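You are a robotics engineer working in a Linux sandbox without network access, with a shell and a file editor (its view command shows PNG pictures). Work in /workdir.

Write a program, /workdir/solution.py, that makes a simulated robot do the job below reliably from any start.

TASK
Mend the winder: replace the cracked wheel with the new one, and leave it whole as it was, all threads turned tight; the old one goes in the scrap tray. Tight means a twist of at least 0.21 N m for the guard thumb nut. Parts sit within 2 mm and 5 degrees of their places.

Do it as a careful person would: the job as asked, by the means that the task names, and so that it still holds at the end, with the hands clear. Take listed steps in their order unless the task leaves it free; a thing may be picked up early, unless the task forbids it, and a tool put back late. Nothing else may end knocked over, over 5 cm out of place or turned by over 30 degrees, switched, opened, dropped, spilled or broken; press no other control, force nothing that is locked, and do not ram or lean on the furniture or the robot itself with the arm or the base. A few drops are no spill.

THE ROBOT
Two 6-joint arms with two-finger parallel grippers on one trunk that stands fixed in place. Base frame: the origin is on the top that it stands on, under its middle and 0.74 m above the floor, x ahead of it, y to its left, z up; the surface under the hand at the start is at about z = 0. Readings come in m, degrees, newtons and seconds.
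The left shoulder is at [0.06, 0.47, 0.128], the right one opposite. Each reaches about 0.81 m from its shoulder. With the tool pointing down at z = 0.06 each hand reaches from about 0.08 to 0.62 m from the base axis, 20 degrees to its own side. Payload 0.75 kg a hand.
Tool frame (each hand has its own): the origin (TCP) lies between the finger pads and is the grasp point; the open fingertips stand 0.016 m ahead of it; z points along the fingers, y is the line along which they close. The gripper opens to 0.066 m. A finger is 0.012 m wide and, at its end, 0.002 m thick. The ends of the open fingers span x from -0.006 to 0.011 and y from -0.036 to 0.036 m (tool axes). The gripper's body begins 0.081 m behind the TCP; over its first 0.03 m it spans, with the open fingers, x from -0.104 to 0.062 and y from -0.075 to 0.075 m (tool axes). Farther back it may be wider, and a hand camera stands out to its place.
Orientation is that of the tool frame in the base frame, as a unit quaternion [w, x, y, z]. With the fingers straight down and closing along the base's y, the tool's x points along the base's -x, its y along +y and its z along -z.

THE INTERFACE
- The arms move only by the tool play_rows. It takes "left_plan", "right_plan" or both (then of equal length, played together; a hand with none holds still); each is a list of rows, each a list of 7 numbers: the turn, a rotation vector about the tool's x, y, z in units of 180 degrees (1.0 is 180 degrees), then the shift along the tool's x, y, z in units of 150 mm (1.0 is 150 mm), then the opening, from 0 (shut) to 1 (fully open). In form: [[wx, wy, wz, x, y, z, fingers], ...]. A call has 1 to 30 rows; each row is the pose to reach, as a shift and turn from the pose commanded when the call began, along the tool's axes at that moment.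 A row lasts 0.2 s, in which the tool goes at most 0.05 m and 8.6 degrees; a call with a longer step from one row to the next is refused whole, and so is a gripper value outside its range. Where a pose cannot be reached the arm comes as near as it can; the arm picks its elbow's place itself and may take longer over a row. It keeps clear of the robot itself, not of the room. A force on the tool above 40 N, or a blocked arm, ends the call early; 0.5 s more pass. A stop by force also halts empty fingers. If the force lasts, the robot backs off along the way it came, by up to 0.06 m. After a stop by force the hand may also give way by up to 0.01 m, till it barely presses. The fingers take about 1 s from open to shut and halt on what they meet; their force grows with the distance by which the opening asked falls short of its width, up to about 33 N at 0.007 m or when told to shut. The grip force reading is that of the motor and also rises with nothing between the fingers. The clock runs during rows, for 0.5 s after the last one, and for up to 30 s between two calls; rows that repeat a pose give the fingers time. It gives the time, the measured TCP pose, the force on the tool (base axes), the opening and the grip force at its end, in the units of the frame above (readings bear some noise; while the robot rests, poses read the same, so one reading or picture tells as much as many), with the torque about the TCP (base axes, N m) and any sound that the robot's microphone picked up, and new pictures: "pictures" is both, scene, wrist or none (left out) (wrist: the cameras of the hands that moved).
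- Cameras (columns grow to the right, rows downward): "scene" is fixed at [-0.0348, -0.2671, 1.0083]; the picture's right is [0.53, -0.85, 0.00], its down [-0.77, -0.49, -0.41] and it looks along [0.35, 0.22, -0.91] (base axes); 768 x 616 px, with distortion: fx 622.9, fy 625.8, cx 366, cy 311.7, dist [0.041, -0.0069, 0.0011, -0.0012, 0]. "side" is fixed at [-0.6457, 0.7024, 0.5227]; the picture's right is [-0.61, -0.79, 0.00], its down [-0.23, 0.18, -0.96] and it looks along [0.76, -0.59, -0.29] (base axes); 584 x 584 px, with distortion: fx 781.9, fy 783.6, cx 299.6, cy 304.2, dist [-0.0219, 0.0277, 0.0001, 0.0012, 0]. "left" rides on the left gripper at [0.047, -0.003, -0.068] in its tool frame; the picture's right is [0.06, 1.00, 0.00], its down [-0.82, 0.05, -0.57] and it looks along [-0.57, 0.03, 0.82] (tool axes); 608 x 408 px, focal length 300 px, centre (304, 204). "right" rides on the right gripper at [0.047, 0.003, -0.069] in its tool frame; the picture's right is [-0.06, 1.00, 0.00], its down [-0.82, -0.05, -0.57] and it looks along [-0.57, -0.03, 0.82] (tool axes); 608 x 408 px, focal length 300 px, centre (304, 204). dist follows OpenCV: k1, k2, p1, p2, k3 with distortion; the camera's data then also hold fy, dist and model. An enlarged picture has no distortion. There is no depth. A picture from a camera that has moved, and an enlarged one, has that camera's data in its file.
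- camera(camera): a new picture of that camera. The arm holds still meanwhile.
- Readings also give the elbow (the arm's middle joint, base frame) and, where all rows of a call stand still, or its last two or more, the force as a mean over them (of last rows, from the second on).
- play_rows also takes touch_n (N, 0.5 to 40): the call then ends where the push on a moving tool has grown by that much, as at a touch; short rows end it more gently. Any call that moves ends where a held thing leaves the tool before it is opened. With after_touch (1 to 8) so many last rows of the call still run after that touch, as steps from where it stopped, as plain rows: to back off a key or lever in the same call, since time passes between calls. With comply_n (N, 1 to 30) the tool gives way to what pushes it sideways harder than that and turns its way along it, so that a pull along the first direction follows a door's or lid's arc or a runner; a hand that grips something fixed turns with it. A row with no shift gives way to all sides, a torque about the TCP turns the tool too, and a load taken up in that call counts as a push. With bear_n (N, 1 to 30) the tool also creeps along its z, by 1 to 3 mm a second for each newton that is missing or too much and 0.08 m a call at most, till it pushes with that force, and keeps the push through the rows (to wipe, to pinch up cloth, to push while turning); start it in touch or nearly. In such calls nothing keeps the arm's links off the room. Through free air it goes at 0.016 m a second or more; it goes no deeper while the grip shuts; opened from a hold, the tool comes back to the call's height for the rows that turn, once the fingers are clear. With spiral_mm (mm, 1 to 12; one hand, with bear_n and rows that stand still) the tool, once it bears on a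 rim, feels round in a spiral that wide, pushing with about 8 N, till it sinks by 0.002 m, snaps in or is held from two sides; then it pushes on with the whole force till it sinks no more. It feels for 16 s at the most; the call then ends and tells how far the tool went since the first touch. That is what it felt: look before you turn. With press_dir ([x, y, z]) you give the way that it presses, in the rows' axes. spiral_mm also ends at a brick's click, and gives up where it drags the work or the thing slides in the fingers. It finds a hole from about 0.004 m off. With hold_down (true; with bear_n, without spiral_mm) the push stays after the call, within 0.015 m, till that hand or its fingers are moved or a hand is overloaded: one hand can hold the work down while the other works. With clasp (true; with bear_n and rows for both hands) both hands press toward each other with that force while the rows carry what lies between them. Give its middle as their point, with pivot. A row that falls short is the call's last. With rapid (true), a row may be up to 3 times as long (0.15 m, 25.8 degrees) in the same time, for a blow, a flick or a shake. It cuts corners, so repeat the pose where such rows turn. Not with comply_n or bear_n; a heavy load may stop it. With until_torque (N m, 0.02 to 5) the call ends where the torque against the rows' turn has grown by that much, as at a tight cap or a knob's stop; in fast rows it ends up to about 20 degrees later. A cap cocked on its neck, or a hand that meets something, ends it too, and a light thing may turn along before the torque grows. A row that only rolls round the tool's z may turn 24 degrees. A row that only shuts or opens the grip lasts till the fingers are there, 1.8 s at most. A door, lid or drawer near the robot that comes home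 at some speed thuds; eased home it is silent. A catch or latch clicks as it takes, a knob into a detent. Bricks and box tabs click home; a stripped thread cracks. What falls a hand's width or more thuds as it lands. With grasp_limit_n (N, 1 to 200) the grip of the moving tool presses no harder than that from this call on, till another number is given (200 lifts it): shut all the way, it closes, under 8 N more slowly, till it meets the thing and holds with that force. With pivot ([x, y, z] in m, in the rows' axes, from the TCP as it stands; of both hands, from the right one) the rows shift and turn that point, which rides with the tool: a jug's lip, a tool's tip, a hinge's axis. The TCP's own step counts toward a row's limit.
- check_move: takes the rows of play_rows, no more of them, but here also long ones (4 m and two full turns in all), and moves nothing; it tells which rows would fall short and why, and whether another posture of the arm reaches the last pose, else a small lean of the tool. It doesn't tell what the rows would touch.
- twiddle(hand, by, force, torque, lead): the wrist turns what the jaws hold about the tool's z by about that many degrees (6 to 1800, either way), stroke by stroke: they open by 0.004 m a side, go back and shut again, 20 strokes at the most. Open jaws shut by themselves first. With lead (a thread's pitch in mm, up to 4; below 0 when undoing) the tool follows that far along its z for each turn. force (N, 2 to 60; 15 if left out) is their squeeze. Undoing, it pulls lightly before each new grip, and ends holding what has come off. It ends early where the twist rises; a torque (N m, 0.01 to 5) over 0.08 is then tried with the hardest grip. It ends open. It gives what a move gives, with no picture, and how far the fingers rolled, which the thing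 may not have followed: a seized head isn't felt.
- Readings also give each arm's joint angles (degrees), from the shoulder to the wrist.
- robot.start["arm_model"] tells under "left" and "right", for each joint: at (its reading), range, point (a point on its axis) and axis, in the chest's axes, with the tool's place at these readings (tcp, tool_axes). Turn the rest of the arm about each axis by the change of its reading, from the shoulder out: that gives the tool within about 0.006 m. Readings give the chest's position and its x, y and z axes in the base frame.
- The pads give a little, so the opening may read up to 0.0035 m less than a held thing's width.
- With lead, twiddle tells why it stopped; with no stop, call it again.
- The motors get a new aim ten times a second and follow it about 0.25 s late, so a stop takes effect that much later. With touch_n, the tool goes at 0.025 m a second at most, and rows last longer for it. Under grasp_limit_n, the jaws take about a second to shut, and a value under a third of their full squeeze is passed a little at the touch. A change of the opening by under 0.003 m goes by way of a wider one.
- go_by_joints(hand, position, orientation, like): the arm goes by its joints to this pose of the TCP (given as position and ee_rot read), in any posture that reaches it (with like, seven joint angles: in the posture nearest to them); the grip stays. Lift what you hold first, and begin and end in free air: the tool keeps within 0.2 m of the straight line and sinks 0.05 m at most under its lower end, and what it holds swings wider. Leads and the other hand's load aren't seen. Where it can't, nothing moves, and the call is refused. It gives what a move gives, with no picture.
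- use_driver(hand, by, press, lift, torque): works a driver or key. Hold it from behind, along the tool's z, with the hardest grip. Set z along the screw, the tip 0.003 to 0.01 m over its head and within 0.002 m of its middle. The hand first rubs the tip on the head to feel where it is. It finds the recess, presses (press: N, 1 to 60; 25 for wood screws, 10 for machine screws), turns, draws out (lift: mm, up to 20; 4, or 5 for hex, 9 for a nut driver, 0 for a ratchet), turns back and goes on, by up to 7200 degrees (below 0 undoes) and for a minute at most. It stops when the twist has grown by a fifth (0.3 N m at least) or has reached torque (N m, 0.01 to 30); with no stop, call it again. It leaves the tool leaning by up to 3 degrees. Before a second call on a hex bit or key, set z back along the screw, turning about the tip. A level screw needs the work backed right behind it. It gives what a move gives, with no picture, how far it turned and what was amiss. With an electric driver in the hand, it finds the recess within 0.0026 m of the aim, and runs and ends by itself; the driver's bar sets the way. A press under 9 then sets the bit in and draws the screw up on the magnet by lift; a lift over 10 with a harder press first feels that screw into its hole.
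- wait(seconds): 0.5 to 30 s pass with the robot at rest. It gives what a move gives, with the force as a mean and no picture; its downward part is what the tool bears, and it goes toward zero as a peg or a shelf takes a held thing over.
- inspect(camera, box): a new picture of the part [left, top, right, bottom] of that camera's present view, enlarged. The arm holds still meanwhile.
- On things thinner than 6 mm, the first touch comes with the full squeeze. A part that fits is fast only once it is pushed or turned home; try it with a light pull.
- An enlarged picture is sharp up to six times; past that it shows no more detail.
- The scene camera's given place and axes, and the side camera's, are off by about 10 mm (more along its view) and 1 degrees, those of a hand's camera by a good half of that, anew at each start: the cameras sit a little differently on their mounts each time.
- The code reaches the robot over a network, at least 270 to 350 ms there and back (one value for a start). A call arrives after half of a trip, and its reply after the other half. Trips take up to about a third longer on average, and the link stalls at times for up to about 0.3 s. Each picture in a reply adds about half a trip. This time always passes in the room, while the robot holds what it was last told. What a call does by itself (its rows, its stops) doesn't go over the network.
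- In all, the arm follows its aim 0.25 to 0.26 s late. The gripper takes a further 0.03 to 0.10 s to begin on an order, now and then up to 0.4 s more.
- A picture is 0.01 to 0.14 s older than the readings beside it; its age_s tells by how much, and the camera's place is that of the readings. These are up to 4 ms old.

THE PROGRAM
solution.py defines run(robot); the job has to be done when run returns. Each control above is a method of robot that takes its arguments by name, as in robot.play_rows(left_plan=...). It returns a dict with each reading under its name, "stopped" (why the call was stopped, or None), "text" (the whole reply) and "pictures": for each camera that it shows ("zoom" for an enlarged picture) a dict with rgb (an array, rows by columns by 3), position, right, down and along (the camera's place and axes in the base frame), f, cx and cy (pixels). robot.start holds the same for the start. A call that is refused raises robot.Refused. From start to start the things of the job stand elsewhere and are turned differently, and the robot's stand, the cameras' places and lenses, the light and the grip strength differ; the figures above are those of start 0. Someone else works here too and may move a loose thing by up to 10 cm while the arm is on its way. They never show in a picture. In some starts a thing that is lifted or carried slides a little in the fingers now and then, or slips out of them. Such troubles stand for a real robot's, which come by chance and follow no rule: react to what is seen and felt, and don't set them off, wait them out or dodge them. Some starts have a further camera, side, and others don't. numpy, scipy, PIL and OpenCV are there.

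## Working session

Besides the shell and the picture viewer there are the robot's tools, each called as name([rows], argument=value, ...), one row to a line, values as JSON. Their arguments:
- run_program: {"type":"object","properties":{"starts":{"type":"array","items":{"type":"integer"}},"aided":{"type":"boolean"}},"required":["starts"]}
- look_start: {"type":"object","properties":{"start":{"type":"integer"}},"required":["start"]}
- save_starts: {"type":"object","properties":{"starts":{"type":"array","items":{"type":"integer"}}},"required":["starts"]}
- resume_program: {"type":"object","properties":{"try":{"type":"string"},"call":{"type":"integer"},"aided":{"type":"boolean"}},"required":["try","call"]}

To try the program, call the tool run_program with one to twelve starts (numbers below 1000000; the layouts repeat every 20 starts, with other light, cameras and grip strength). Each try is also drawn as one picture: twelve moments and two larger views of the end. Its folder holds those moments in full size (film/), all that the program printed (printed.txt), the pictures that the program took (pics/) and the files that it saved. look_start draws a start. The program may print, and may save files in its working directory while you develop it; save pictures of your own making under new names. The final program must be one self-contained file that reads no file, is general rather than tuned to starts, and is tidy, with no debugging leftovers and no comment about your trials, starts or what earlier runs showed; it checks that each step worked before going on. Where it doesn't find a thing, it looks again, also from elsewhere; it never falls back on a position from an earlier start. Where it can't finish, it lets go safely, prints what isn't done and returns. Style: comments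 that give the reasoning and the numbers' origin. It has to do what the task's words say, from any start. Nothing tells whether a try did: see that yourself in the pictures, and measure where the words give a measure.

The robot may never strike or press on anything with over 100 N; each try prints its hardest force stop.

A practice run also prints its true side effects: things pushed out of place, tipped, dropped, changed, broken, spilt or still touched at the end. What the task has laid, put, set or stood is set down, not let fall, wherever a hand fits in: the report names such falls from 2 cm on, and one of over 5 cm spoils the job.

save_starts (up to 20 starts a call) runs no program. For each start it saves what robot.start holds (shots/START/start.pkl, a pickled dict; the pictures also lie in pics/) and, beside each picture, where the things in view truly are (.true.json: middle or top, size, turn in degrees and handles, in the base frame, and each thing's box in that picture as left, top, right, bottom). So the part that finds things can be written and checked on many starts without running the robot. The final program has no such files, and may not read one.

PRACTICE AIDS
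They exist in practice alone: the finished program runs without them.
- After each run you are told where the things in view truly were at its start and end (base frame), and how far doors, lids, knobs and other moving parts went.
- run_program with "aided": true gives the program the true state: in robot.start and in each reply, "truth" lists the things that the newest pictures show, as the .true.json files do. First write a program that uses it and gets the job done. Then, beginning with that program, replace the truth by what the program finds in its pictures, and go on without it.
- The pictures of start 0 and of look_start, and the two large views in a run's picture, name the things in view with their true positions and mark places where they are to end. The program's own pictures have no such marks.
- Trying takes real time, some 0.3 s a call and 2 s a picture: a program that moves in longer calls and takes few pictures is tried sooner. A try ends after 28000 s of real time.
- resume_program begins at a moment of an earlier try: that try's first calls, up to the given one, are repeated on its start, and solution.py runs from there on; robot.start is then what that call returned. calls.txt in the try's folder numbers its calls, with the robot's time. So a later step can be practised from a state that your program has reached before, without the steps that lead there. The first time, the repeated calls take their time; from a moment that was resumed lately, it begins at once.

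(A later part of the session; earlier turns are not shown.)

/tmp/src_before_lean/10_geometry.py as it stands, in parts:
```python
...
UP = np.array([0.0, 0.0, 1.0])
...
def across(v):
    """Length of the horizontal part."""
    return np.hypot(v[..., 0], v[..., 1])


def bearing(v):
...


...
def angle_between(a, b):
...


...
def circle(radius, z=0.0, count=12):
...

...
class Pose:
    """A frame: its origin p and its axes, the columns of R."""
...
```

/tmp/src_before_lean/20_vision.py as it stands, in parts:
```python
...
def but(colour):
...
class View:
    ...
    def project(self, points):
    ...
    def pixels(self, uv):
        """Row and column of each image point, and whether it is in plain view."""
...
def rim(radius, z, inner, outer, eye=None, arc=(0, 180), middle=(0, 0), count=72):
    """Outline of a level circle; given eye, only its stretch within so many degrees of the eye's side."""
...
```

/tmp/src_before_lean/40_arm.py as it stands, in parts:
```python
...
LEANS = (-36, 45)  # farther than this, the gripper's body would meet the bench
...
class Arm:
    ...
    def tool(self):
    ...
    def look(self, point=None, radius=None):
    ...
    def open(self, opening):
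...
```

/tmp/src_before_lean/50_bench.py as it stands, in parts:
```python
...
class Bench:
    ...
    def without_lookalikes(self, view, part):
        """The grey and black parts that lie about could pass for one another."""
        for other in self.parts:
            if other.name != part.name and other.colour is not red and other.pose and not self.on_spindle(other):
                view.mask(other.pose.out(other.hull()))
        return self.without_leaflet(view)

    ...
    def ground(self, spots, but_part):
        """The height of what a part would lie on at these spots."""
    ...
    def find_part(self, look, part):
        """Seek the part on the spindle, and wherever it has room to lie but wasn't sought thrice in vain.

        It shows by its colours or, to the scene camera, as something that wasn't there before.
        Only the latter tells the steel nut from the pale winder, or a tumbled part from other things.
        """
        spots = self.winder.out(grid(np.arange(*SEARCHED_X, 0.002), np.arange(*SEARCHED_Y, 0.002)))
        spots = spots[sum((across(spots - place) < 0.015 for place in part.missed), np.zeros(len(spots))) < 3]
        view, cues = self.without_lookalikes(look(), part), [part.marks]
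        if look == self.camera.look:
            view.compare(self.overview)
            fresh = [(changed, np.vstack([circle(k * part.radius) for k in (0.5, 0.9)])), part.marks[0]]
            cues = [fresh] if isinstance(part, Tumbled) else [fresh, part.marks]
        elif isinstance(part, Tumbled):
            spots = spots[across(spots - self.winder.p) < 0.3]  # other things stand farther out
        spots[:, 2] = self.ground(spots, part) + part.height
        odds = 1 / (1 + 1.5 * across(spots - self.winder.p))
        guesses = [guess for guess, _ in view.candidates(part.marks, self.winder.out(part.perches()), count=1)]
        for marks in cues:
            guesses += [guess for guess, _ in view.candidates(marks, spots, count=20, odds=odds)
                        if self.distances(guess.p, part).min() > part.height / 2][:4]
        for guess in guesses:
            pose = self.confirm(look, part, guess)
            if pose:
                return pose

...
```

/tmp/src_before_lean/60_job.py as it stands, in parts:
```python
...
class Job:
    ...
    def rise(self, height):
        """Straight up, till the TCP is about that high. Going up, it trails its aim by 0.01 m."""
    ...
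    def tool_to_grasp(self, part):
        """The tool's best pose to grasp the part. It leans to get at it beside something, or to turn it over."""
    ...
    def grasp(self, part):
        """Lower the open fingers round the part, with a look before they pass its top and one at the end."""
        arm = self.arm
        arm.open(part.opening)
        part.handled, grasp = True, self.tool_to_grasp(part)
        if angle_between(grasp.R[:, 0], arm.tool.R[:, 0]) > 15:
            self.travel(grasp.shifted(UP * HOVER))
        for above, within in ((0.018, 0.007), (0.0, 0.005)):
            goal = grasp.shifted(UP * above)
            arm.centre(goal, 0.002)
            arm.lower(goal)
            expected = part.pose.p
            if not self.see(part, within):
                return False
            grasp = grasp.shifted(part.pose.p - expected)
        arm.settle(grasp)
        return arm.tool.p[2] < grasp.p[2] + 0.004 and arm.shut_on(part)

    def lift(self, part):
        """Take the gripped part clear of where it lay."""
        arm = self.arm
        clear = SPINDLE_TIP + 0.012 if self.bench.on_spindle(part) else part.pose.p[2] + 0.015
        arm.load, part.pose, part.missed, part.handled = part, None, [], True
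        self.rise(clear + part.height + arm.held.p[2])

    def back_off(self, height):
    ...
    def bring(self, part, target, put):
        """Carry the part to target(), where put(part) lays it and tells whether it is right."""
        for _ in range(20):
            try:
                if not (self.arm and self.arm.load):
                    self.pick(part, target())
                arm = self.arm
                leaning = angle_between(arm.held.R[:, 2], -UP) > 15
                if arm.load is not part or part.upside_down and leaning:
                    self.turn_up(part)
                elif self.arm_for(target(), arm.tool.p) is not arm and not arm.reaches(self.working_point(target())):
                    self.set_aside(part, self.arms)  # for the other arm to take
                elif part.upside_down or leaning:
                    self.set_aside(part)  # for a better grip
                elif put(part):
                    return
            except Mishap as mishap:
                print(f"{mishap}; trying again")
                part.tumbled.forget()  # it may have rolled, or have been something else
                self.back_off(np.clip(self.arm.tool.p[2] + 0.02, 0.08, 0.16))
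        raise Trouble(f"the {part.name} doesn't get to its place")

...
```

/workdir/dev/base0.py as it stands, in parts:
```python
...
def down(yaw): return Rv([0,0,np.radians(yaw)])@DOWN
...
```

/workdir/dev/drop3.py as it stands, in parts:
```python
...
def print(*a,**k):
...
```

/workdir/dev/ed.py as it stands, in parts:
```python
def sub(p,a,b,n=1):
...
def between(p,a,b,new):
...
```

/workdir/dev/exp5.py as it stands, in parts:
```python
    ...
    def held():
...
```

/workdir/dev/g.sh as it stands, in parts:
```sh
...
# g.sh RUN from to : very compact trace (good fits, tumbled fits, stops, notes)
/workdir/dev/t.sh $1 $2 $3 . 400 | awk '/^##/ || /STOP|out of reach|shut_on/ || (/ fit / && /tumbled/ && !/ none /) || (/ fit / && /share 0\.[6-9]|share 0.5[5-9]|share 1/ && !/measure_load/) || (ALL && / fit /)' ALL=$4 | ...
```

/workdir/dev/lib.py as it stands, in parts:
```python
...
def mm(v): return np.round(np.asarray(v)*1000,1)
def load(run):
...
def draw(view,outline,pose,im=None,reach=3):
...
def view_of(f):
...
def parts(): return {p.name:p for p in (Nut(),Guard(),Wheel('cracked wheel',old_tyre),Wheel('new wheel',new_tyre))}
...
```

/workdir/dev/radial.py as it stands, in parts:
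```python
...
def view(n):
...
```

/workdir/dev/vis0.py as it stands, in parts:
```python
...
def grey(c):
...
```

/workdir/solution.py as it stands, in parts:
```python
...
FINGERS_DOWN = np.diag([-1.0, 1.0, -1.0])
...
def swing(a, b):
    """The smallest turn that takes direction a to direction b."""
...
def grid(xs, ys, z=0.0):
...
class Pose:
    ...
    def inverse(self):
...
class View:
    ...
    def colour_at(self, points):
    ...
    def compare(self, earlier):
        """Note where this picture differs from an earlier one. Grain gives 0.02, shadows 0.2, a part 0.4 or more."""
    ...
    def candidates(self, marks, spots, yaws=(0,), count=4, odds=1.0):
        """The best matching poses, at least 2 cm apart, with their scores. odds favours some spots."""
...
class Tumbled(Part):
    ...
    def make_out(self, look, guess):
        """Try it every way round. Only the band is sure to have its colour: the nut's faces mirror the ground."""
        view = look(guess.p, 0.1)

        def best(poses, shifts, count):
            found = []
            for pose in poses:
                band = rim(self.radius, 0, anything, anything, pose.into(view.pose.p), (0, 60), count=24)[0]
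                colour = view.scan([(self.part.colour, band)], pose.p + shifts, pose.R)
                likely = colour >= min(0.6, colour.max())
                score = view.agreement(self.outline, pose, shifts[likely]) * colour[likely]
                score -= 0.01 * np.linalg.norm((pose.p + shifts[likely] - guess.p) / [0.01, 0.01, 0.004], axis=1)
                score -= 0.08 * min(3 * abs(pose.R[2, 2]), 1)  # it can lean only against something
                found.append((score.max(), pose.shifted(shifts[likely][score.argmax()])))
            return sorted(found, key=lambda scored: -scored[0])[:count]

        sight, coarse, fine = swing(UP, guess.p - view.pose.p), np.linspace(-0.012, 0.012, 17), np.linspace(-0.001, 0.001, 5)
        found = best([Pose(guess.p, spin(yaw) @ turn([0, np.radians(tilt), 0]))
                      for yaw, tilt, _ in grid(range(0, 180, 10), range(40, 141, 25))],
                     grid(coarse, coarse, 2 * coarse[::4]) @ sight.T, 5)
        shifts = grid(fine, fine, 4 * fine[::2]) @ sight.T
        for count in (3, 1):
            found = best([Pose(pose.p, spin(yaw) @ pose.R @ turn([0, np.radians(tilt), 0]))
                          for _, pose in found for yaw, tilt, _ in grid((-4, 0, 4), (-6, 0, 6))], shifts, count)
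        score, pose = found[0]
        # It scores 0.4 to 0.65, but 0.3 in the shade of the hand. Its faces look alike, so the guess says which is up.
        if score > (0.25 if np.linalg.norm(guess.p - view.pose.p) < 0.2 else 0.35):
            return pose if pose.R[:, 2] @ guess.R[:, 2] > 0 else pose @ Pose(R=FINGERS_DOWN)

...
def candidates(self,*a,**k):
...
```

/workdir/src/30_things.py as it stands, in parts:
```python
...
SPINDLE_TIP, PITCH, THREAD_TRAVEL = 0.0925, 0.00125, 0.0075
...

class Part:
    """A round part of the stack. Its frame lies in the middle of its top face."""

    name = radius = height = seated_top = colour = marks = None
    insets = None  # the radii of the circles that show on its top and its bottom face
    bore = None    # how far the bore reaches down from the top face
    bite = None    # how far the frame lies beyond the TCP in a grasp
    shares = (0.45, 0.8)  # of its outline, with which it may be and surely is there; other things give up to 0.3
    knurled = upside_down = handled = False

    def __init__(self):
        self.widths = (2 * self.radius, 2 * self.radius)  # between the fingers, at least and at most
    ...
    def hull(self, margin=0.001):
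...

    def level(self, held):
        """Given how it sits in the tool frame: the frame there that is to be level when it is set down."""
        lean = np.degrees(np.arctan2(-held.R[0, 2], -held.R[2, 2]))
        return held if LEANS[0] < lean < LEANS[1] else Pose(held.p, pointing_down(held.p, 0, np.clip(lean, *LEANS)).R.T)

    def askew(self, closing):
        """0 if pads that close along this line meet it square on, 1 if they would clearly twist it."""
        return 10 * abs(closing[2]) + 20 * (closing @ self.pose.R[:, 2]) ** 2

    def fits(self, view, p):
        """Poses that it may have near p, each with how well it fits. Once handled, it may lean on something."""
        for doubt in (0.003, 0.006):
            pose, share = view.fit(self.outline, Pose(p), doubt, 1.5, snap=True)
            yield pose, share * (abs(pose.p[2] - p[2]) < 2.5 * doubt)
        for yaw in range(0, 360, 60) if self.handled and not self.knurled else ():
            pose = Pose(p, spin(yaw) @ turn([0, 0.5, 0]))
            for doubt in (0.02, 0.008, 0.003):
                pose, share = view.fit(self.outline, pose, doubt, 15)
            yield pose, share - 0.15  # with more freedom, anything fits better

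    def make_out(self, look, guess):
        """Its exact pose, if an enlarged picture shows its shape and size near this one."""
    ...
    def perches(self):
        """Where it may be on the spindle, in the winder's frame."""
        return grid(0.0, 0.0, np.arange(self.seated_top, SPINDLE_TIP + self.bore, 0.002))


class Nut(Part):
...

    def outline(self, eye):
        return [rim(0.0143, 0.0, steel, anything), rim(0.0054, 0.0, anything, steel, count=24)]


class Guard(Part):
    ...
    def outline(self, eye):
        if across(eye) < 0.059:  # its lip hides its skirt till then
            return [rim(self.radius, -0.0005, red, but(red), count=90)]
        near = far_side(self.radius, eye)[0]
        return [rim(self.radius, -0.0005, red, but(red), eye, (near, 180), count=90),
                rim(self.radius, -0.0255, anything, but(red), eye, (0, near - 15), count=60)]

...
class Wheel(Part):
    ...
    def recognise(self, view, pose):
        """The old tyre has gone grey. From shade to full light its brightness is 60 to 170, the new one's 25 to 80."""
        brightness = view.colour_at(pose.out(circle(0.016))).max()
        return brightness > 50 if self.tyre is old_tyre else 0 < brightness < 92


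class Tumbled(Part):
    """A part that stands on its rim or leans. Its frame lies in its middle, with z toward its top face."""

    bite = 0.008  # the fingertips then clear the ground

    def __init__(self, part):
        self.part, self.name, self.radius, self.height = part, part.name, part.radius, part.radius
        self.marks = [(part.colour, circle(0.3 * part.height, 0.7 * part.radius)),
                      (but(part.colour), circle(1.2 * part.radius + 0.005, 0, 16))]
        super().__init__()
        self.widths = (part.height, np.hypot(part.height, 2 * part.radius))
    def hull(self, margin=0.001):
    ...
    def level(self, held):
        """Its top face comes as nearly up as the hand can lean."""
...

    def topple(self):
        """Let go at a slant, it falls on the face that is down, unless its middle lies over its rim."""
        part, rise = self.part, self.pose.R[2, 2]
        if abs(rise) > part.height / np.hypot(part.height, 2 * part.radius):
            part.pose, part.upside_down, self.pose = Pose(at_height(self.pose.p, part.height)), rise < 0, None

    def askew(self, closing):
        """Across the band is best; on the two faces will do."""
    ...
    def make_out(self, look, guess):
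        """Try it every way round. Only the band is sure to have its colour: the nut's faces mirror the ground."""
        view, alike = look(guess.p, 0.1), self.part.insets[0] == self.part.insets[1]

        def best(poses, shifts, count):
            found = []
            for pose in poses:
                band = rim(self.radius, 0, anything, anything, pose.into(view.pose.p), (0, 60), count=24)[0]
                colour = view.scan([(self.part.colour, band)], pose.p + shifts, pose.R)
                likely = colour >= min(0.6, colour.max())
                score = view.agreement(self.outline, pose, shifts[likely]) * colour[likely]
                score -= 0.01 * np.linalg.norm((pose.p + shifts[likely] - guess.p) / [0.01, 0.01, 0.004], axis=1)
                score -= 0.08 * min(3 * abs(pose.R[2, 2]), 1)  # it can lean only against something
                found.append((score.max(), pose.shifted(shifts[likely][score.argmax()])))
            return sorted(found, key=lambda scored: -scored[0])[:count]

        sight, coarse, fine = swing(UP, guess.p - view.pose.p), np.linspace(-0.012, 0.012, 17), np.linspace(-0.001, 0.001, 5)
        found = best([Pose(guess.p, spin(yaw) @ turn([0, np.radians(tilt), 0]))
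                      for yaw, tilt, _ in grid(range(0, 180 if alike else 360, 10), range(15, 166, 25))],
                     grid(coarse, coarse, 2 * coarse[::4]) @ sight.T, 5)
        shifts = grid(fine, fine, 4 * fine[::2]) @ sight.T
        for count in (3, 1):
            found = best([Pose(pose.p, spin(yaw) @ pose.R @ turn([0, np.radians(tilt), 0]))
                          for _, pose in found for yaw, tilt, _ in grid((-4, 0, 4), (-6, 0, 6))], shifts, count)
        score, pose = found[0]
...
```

```bash
cd /workdir && cat > /tmp/e5.py <<'EOF'
import sys; sys.path.insert(0,'/workdir/dev')
from ed import *
T='src/30_things.py'
sub(T,'''        if across(eye) < 0.059:  # its lip hides its skirt till then
            return [rim(self.radius, -0.0005, red, but(red), count=90)]
''','')
EOF
python3 /tmp/e5.py; cat > dev/negs.py <<'EOF'
from lib import *
from multiprocessing import Pool
PP=parts()
for P in PP.values(): P.handled=True
pos,neg=pickle.load(open('/tmp/flatset.pkl','rb')); del pos
N=[f for f in neg if f['kind']!='thumb nut']
def no(f):
    v=view_of(f); P=PP[f['kind']]; F=list(P.fits(v,f['guess'][0])); pose=P.make_out(lambda *a:v,Pose(f['guess'][0])); b=max(F,key=lambda x:x[1])
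    return max(x for _,x in F[:2]),b[1],bool(pose),b[0].p-f['guess'][0],angle_between(b[0].R[:,2],UP),draw(v,P.outline,b[0]) if pose else None
if __name__=='__main__':
    with Pool(2) as p: R=p.map(no,N,4)
    ims=[]
    for k in PP: print(k,sum(f['kind']==k for f in N),sum(f['kind']==k and r[2] for f,r in zip(N,R)))
    for f,r in zip(N,R):
        if r[2]: print(f['run'][-7:],f['n'],f['kind'],'%.2f %.2f'%r[:2],mm(r[3]).round(),'t%.0f'%r[4],mm(f['guess'][0]-f['W'][0]-f['truth'][0]).round()); ims.append(cv2.resize(r[5],(304,204)))
    ims=(ims+[ims[0]*0]*18)[:18]
    cv2.imwrite('/workdir/view/m.jpg',np.vstack([np.hstack(ims[k:k+6]) for k in (0,6,12)]))
EOF
time python3 dev/negs.py 2>&1 | tail -40
```

```text
thumb nut 0 0
guard 71 10
cracked wheel 107 16
new wheel 66 0
_start2 214 cracked wheel 0.49 0.49 [0. 1. 1.] t1 [-89. 277.  -0.]
_start2 218 cracked wheel 0.51 0.51 [0. 1. 1.] t1 [-89. 277.  -0.]
_start2 221 cracked wheel 0.82 0.82 [-0.  1. -7.] t1 [-89. 279.  -0.]
_start2 226 cracked wheel 0.96 0.96 [ 1.  0. -1.] t0 [-89. 279.  -0.]
_start2 231 cracked wheel 0.90 0.90 [ 1. -1. -1.] t1 [-89. 281.  -0.]
_start2 237 cracked wheel 0.48 0.64 [ 0. -0. -0.] t63 [-93. 277.  -0.]
_start2 240 cracked wheel 0.63 0.63 [ 0. -1.  0.] t1 [-93. 279.  -0.]
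tart186 205 guard 0.34 0.51 [28.  4.  2.] t42 [-50. -19. -14.]
tart186 271 guard 0.21 0.84 [28. 10.  6.] t42 [-50. -27. -14.]
tart186 314 guard 0.06 0.52 [ 12.  18. -18.] t36 [-12. -49. -14.]
tart186 350 guard 0.32 0.65 [28.  2.  5.] t43 [-50. -19. -14.]
tart186 351 guard 0.26 0.82 [20. 22.  6.] t42 [-42. -39. -14.]
tart186 417 guard 0.30 0.53 [27.  5.  2.] t41 [-50. -19. -14.]
tart186 418 guard 0.11 0.81 [20. 22.  6.] t42 [-42. -39. -14.]
tart187 402 cracked wheel 0.33 0.45 [-6. -6. 13.] t32 [-33.  49.  47.]
tart188 297 cracked wheel 0.51 0.57 [ -1.  -3. -14.] t20 [ 82. 308.  -0.]
tart188 306 cracked wheel 0.85 0.85 [ 1. -2. -1.] t1 [ 80. 310.  -0.]
tart188 319 cracked wheel 0.24 0.47 [-6. -6.  1.] t66 [ 48. 432.  -0.]
tart190 200 guard 0.17 0.65 [ 2. 30. -1.] t44 [ 25. -48. -15.]
tart190 430 guard 0.08 0.55 [-104.  -11.   32.] t75 [ 45.  74. -15.]
tart190 440 guard 0.24 0.64 [-0. 39. -9.] t44 [ 29. -48. -15.]
tart191 316 cracked wheel 0.00 0.49 [ 72. -21.  19.] t79 [-293.  334.  -14.]
tart192 309 cracked wheel 0.08 0.55 [-17.   9.  -3.] t96 [50. 41. 36.]
tart192 441 cracked wheel 0.14 0.55 [-21.  41. -22.] t83 [54. 41. 36.]
tart192 452 cracked wheel 0.13 0.64 [11. -7. 44.] t70 [-99. 220. -12.]
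tart192 454 cracked wheel 0.11 0.47 [-4.  3.  3.] t70 [-98. 242. -12.]
real	4m0.127s
user	7m43.609s
sys	0m2.767s
```

View /workdir/view/m.jpg

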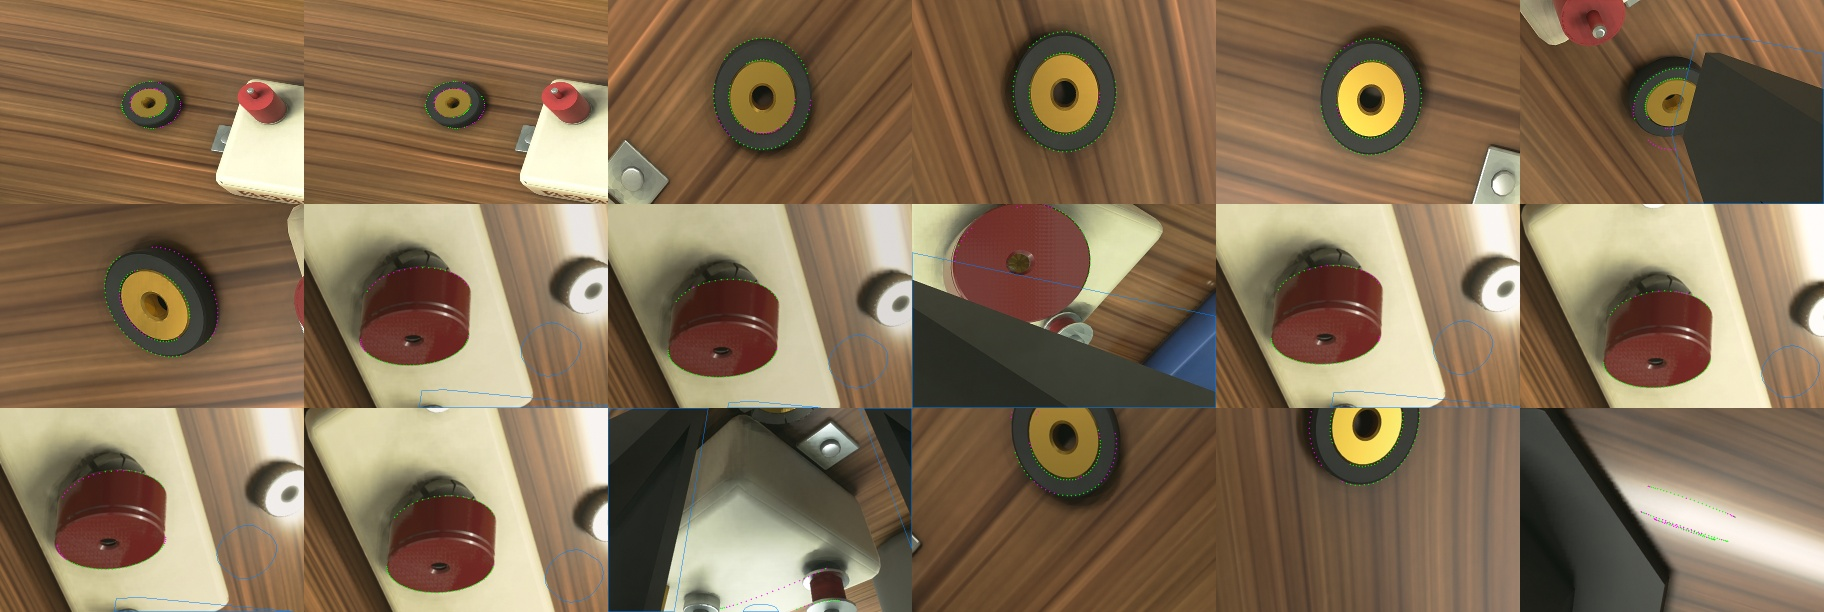

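```bash
cd /workdir && grep -n "held" /tmp/src_before_flip/*.py | head -30; cat > /tmp/s2.py <<'EOF'
import sys; sys.path.insert(0,'/workdir/dev')
from lib import *
for d in sorted(glob.glob('/workdir/runs/028*'))[:12]:
    out=[]
    for f in pickle.load(open(d+'/fits.pkl','rb')):
        if f['where'].endswith('slip_on>sight') or f['where'].endswith('slip_on>sight>fit'):
            out.append('%.0f/%.2f'%(bearing(np.cross(f['tool'][1][:,1],UP)),f['share']))
    print(d[-3:],*out)
EOF
python3 /tmp/s2.py
```

```text
/tmp/src_before_flip/40_arm.py:55:        self.load, self.held = None, None  # the part in the fingers, and its pose in the tool frame
/tmp/src_before_flip/40_arm.py:281:            self.load.pose, self.load = self.tool @ self.held, None
/tmp/src_before_flip/40_arm.py:288:        self.held = self.tool.inverse() @ part.pose
/tmp/src_before_flip/60_job.py:36:        return np.vstack([points, arm.held.out(arm.load.hull(0))]) if arm.load else points
/tmp/src_before_flip/60_job.py:107:            pose = arm.tool @ arm.held if part is arm.load else part.pose
/tmp/src_before_flip/60_job.py:122:    def tool_for(self, part, p, held=None, worst=np.inf):
/tmp/src_before_flip/60_job.py:123:        """The tool's best pose for the part at p: to grasp it there or, given how it is held, to put it there."""
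/tmp/src_before_flip/60_job.py:131:            tool = Pose(p, spin(liked + swung)) @ (held or part.grasped).inverse()
/tmp/src_before_flip/60_job.py:132:            if not held:
/tmp/src_before_flip/60_job.py:136:            askew = 0 if held else part.askew(tool.R[:, 1])
/tmp/src_before_flip/60_job.py:237:                self.rise(clear + shape.height + arm.held.p[2])
/tmp/src_before_flip/60_job.py:263:        view = arm.look(arm.tool.out(arm.held.p), 1.7 * part.radius)
/tmp/src_before_flip/60_job.py:268:            held, share = view.fit(part.outline, arm.held, shift, (1, 2 * doubt, 0.1), snap=True)
/tmp/src_before_flip/60_job.py:270:                arm.held = held
/tmp/src_before_flip/60_job.py:275:        """Set the held part down with its foot at p. Tells whether it met the ground there and was let go."""
/tmp/src_before_flip/60_job.py:277:        goal = self.tool_for(part, p + UP * part.height, arm.held, worst=1)
/tmp/src_before_flip/60_job.py:301:        axis = arm.held.R[:, 2]
/tmp/src_before_flip/60_job.py:303:        arm.held = Pose(arm.held.p, turn([0, lean, 0]) @ FINGERS_DOWN)
/tmp/src_before_flip/60_job.py:304:        axis = axis @ arm.held.R  # as it will stand then, on its edge or on the fingertips
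/tmp/src_before_flip/60_job.py:309:        """Set the held part down in the tray, which may have been moved since it was last seen."""
/tmp/src_before_flip/60_job.py:312:        # The camera sees past the held part only on its own side of the fingers.
/tmp/src_before_flip/60_job.py:313:        tool = self.tool_for(part, expected + UP * 0.02, arm.held)
/tmp/src_before_flip/60_job.py:327:        """Put the held part over the spindle and down, till its top face is at that height."""
/tmp/src_before_flip/60_job.py:330:        self.travel(self.tool_for(part, place, arm.held).shifted(UP * (travel + part.height - part.bore + 0.018)))
/tmp/src_before_flip/60_job.py:335:                seated = self.tool_for(part, place, arm.held)
/tmp/src_before_flip/60_job.py:480:        """Set down what is still held, let go and take the hand away."""
171 -14/0.77 -14/0.77 25/0.85 25/0.87 -25/0.84 -25/0.87
172 39/0.99 40/0.97 20/0.77 19/0.77 -13/0.67 -13/0.69
173 -41/0.91 -41/0.84 -53/1.00 -54/0.98 -66/1.00 -67/0.98
174 -26/0.82 -26/0.80 -45/0.98 -46/0.97 -44/0.97 -45/1.00
175
176 -141/0.91 -140/0.96 -149/0.95 -149/1.00 155/0.84 155/0.82
177 34/0.89 34/0.89 52/0.83 52/0.79 31/0.87 31/0.88
178 -42/0.93 -42/0.94 -145/1.00 -145/1.00 147/0.88 146/0.94
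179 -10/0.74 -10/0.76 43/0.92 43/0.87 -53/1.00 -53/1.00
180 -34/0.86 -34/0.89 -56/1.00 -56/0.97 164/0.72 164/0.74
181 14/0.57 14/0.56 33/0.82 33/0.75 -47/0.98 -48/0.93 -47/1.00 -47/0.95 -48/1.00 -47/0.92
182 -44/0.95 -43/0.93 -51/0.88 -51/1.00 147/0.91 146/0.91
```

```bash
cd /workdir && cat > dev/tyre.py <<'EOF'
from lib import *
from multiprocessing import Pool
PP=parts()
pos,neg=pickle.load(open('/tmp/flatset.pkl','rb')); del neg
F=[f for f in pos if 'wheel' in f['kind'] and f['share']>0.45]; del pos
def one(f):
    v=view_of(f); pose=Pose(*f['got'])
    def at(r,z=0,n=48):
        row,col,seen=v.pixels(v.project(pose.out(circle(r,z,n)))); return v.rgb[row,col][seen] if seen.any() else np.zeros((1,3))
    ty=at(0.016,0,180); t=np.median(ty,0); hub=np.median(at(0.009),0); g=ty.mean(1)
    dip=np.median(g)-np.percentile(g,3)
    return [f['kind']=='new wheel',np.linalg.norm(v.pose.p-pose.p),*t,*hub,np.median(v.rgb[v.masked==0].max(1)),dip,pose.p[2]]
if __name__=='__main__':
    with Pool(2) as p: R=np.array(p.map(one,F,16))
    np.save('/tmp/tyre.npy',R)
EOF
python3 dev/tyre.py 2>&1 | tail -3; cat > /tmp/s3.py <<'EOF'
import numpy as np
np.set_printoptions(precision=2,suppress=True,linewidth=200)
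R=np.load('/tmp/tyre.npy'); new=R[:,0]>0; t=R[:,2:5]; hub=R[:,5:8]
feats={'max':t.max(1),'t/hub':t.max(1)/(hub.max(1)+1),'t/med':t.max(1)/R[:,8],'r-b/max':(t[:,0]-t[:,2])/(t.max(1)+1),'dip/max':R[:,9]/(t.max(1)+1),'dip':R[:,9]}
for nm,sel in (('close',R[:,1]<0.12),('hover',(R[:,1]>=0.12)&(R[:,1]<0.5)),('scene',R[:,1]>0.5)):
    print(nm,(sel&new).sum(),(sel&~new).sum())
    for k,x in feats.items(): print('  ',k,'new',np.percentile(x[sel&new],[0,2,50,98,100]),'old',np.percentile(x[sel&~new],[0,2,50,98,100]))
EOF
python3 /tmp/s3.py
```

```text
close 199 284
   max new [25.   28.   44.   65.04 75.  ] old [ 59.    65.   107.   148.04 168.  ]
   t/hub new [0.2  0.24 0.43 0.53 0.55] old [0.32 0.45 1.11 1.28 1.39]
   t/med new [0.21 0.25 0.42 0.58 0.61] old [0.61 0.62 0.72 1.22 1.45]
   r-b/max new [-0.09 -0.08  0.04  0.18  0.19] old [-0.05  0.04  0.15  0.26  0.28]
   dip/max new [0.04 0.06 0.15 0.38 0.41] old [0.15 0.24 0.43 0.58 0.65]
   dip new [ 2.    2.67  6.88 19.32 23.84] old [ 10.25  19.32  43.87  74.95 103.35]
hover 94 217
   max new [27.   29.   50.5  74.05 82.5 ] old [ 85.    92.32 125.   156.84 170.  ]
   t/hub new [0.21 0.23 0.47 0.55 0.56] old [0.38 0.46 1.19 1.35 1.38]
   t/med new [0.25 0.27 0.47 0.56 0.59] old [0.67 0.68 1.   1.35 1.4 ]
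   r-b/max new [-0.09 -0.07  0.04  0.18  0.18] old [-0.05  0.04  0.15  0.24  0.26]
   dip/max new [0.03 0.03 0.11 0.38 0.38] old [0.15 0.27 0.45 0.67 0.72]
   dip new [ 1.54  1.67  5.58 19.42 22.21] old [ 20.53  31.69  54.77  91.94 108.25]
scene 107 48
   max new [39.   45.24 54.   69.76 77.  ] old [ 89.    99.34 126.5  163.24 167.  ]
   t/hub new [0.28 0.32 0.4  0.46 0.48] old [0.86 0.94 1.03 1.18 1.2 ]
   t/med new [0.37 0.4  0.46 0.53 0.54] old [0.74 1.03 1.23 1.31 1.38]
   r-b/max new [-0.09 -0.08  0.04  0.15  0.17] old [0.05 0.07 0.16 0.25 0.26]
   dip/max new [0.03 0.03 0.05 0.09 0.12] old [0.3  0.3  0.51 0.68 0.69]
   dip new [1.54 1.67 2.67 5.15 6.21] old [37.56 40.97 65.01 92.66 93.09]
```

```bash
cd /workdir && cat > /tmp/s3.py <<'EOF'
import numpy as np
np.set_printoptions(precision=2,suppress=True,linewidth=200)
R=np.load('/tmp/tyre.npy'); new=R[:,0]>0; t=R[:,2:5].max(1)
for k,x in {**{'a%.2f'%a:t/R[:,8]**a*120**a for a in (0.3,0.5,0.7,1)},'sum':(t+R[:,9])/R[:,8]*120,'lin':t/(R[:,8]+60)}.items(): print('  ',k,'new',np.percentile(x[new],[0,2,50,98,100]),'old',np.percentile(x[~new],[0,2,50,98,100]))
print(np.percentile(R[:,8],[0,10,50,90,100]))
EOF
python3 /tmp/s3.py
```

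```text
   a0.30 new [27.93 31.27 49.54 65.73 77.03] old [ 62.89  69.27 111.02 148.73 163.8 ]
   a0.50 new [27.24 33.71 50.73 63.23 74.8 ] old [ 65.62  71.2  106.9  148.97 161.7 ]
   a0.70 new [26.57 33.88 51.59 63.63 72.63] old [ 68.48  73.01 101.25 151.73 159.62]
   a1.00 new [25.59 30.96 53.59 67.21 72.9 ] old [ 72.99  74.99  94.21 157.03 173.64]
   sum new [ 31.18  35.38  58.59  75.77 100.31] old [ 84.82 102.29 136.88 243.97 274.91]
   lin new [0.15 0.19 0.29 0.35 0.4 ] old [0.38 0.4  0.56 0.84 0.89]
[ 58.  90. 115. 183. 236.]
```

```bash
cd /workdir && cat > /tmp/e6.py <<'EOF'
import sys; sys.path.insert(0,'/workdir/dev')
from ed import *
T='src/30_things.py'; J='src/60_job.py'; B='src/50_bench.py'; A='src/40_arm.py'
between(T,'''    def level(self, held):
        """Given how it sits''','''    def fits(self''','''    def level(self, held):
        """Given how it sits in the tool frame: the frame there that is to be level when it is set down."""
        axis = held.R[:, 2]
        if angle_between(axis, -UP) > ASKEW:  # its top face comes as nearly up as the hand can lean
            lean = np.clip(np.arctan2(-axis[0], -axis[2]), *np.radians(LEANS))
            axis = -np.array([np.sin(lean), 0, np.cos(lean)])
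        return Pose(held.p, swing(-UP, axis) @ FINGERS_DOWN)

    def wrench(self, closing):
        """0 if pads that close along this line meet its band square on, 1 if on its faces, more if they twist it."""
        along = (closing @ self.pose.R[:, 2]) ** 2
        return 10 * abs(closing[2]) + along + 10 * along * (1 - along)

''')
sub(T,'''            yield pose, share - 0.15  # with more freedom, anything fits better
''','''            yield pose, (share - 0.15) * (pose.R[2, 2] > 0.55)  # with more freedom, anything fits better
''')
sub(T,'''        """Where it may be on the spindle, in the winder's frame."""
        return grid(0.0, 0.0, np.arange(self.seated_top, SPINDLE_TIP + self.bore, 0.002))
''','''        """Where it may be on the spindle, in the winder's frame. A ring slides on, but a cup can hang askew."""
        aside = np.linspace(-0.02, 0.02, 11) if self.bore < self.height else 0.0
        return grid(aside, aside, np.arange(self.seated_top, SPINDLE_TIP + self.bore, 0.002))
''')
between(T,'''        """The old tyre has gone grey.''','''

class Tumbled''','''        """The old tyre has gone grey: it has 0.6 to 1.4 of the picture's mean brightness, the new one 0.2 to 0.6."""
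        shade = view.colour_at(pose.out(circle(0.016))).max() / np.median(view.rgb[view.masked == 0].max(1))
        return 0 < shade < 0.72 if self.tyre is new_tyre else shade > 0.58 or not self.handled
''')
between(T,'''    def level(self, held):
        """Its top face comes''','''    def topple''','')
between(T,'''    def askew(self, closing):
        """Across the band''','''    def outline(self, eye):
        """The face that shows''','')
sub(T,'range(15, 166, 25)','range(40, 141, 25)')
sub(T,'''

class Part:
''','''
ASKEW = 15  # degrees; a part that sits in the fingers at more of a slant is set down and gripped anew


class Part:
''')
sub(J,'part.askew(','part.wrench(')
sub(J,'-UP) > 15','-UP) > ASKEW')
sub(J,'''        part.handled, grasp = True, self.tool_to_grasp(part)
''','''        grasp = self.tool_to_grasp(part)
''')
sub(J,'''        arm.load, part.pose, part.missed, part.handled = part, None, [], True
        self.rise(clear + part.height + arm.held.p[2])
''','''        arm.load, part.pose, part.missed = part, None, []
        self.rise(arm.tool.p[2] + clear - (arm.tool @ arm.held).out(part.hull(0))[:, 2].min())
''')
sub(A,'''        self.held = self.tool.inverse() @ part.pose
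''','''        self.held, part.handled = self.tool.inverse() @ part.pose, True
''')
between(B,'''        view, cues = self.without_lookalikes(look(), part)''','''        for marks in cues:''','''        view, cues, guesses = self.without_lookalikes(look(), part), [part.marks], []
        tumbled = isinstance(part, Tumbled)
        if look == self.camera.look:
            view.compare(self.overview)
            fresh = [(changed, np.vstack([circle(k * part.radius) for k in (0.5, 0.9)])), part.marks[0]]
            cues = [fresh] if tumbled else [fresh, part.marks]
        elif tumbled:
            spots = spots[across(spots - self.winder.p) < 0.3]  # other things stand farther out
        if not tumbled:
            perches = self.winder.out(part.perches())
            odds = 1 - 10 * across(perches - self.winder.p)
            guesses = [guess for guess, _ in view.candidates(part.marks, perches, count=1, odds=odds)]
        spots[:, 2] = self.ground(spots, part) + part.height
        odds = 1 / (1 + 1.5 * across(spots - self.winder.p))
''')
sub(B,'other.pose.out(other.hull())','other.pose.out(other.hull(0.003))')
EOF
python3 /tmp/e6.py && sed -i "s/mean brightness/median brightness/" src/30_things.py && dev/build.sh dev && cat dev/drop3.py >> solution.py && python3 -m py_compile solution.py && python3 dev/tum4.py 2>&1 | tail -4
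```

```text
missed [('131', 253), ('131', 320)] of 69
123:180 32/[2,-6,0] 123:186 14/[0,1,-1] 123:198 22/[-2,0,1] 123:206 23/[-3,-1,-3] 123:221 17/[-1,0,0] 124:130 2/[-3,8,0] 124:142 0/[-3,6,4] 124:144 2/[-3,6,4] 124:151 2/[-5,5,7] 124:163 2/[-2,6,4] 124:182 0/[-4,6,5] 124:191 2/[-4,6,6] 124:230 2/[-5,6,6] 124:247 0/[-3,5,3] 124:254 0/[-4,7,6] 124:279 0/[-5,6,8] 124:290 0/[-2,7,2] 124:292 0/[0,8,-3] 125:359 5/[-4,-5,19] 125:365 1/[0,6,15] 125:407 1/[0,6,17] 127:215 3/[-1,-2,8] 127:221 7/[0,-1,7] 130:318 1/[1,-2,6] 131:514 12/[9,-1,-6] 131:516 6/[6,-1,1]
false 28 of 82 time 0.734683716924567
```

run_program(starts=[186,187,189,190,191,192,200,201,202,203,205,207], aided=true)

```text
start 186: the simulator could not run this start; take another

start 187: the simulator could not run this start; take another

start 189: the simulator could not run this start; take another

start 190: the simulator could not run this start; take another

start 191: the simulator could not run this start; take another

start 192: the simulator could not run this start; take another

start 200: the simulator could not run this start; take another

start 201: the simulator could not run this start; take another

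start 202: the simulator could not run this start; take another

start 203: the simulator could not run this start; take another

start 205: the simulator could not run this start; take another

start 207: the simulator could not run this start; take another
```

```bash
cd /workdir && ls -dt runs/* | head -5; mkdir -p /tmp/imp && cd /tmp/imp && python3 -c "
import sys; sys.path.insert(0,'/workdir'); import solution; print('ok', solution.run)"; df -h /workdir /tmp | tail -3; du -sh /workdir/runs; free -g | head -2
```

```text
runs/029_start190
runs/029_start198
runs/029_start188
runs/029_start186
runs/029_start192
ok <function run at 0x7fe37b380680>
Filesystem      Size  Used Avail Use% Mounted on
/dev/vda        252G   13G   69G  16% /
/dev/vda        252G   13G   69G  16% /
8.9G	/workdir/runs
               total        used        free      shared  buff/cache   available
Mem:               3           0           2           0           1           3
```

run_program(starts=[186], aided=true)

```text
start 186: the program ran to its end; ended at 1276 s after 910 calls; force stops 0; side effects: none; picture: runs/031_start186/film.png
truly, at the start (base frame, m): new wheel middle [0.317, -0.029, 0.007], turned -109.0 degrees; wheel guard middle [0.195, 0.03, 0.059], turned -90.0 degrees; guard thumb nut middle [0.195, 0.03, 0.079], turned -90.0 degrees; scrap tray top [0.175, -0.21, 0.004], turned -90.0 degrees; leaflet middle [0.475, 0.009, 0.133], turned -89.0 degrees; scrap tray middle [0.175, -0.21, 0.013], turned -90.0 degrees; flask cup middle [0.515, -0.51, 0.232], turned -90.0 degrees; vacuum flask middle [0.515, -0.51, 0.127], turned -90.0 degrees
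truly, at the end (base frame, m): new wheel middle [0.195, 0.03, 0.058], turned -15.0 degrees; wheel guard middle [0.195, 0.03, 0.059], turned -4.0 degrees; guard thumb nut middle [0.094, 0.107, 0.008], turned -48.0 degrees; cracked wheel middle [0.176, -0.21, 0.011], turned -13.0 degrees; scrap tray top [0.175, -0.21, 0.004], turned -90.0 degrees; flask cup middle [0.515, -0.51, 0.232], turned -90.0 degrees; vacuum flask middle [0.515, -0.51, 0.127], turned -90.0 degrees; scrap tray middle [0.175, -0.21, 0.013], turned -90.0 degrees
141 guard [150  42  13] t180
456 guard [-176  202   13] t180 stale
540 left hand out of reach, approached as far as the arm can: row 1 (row 1: the arm can't take that pose from this posture; 
550 left hand out of reach, approached as far as the arm can: row 4 (row 4: the arm can't take that pose from this posture; 
562 left hand out of reach, approached as far as the arm can: row 3 (row 3: the arm can't take that pose from this posture; 
607 guard [-62 213  13] t0
689 cracked [ -27 -149    7] t180
765 new [120 -68   7] t0
803 new [ 78 -53   7] t0
real s 1180
```

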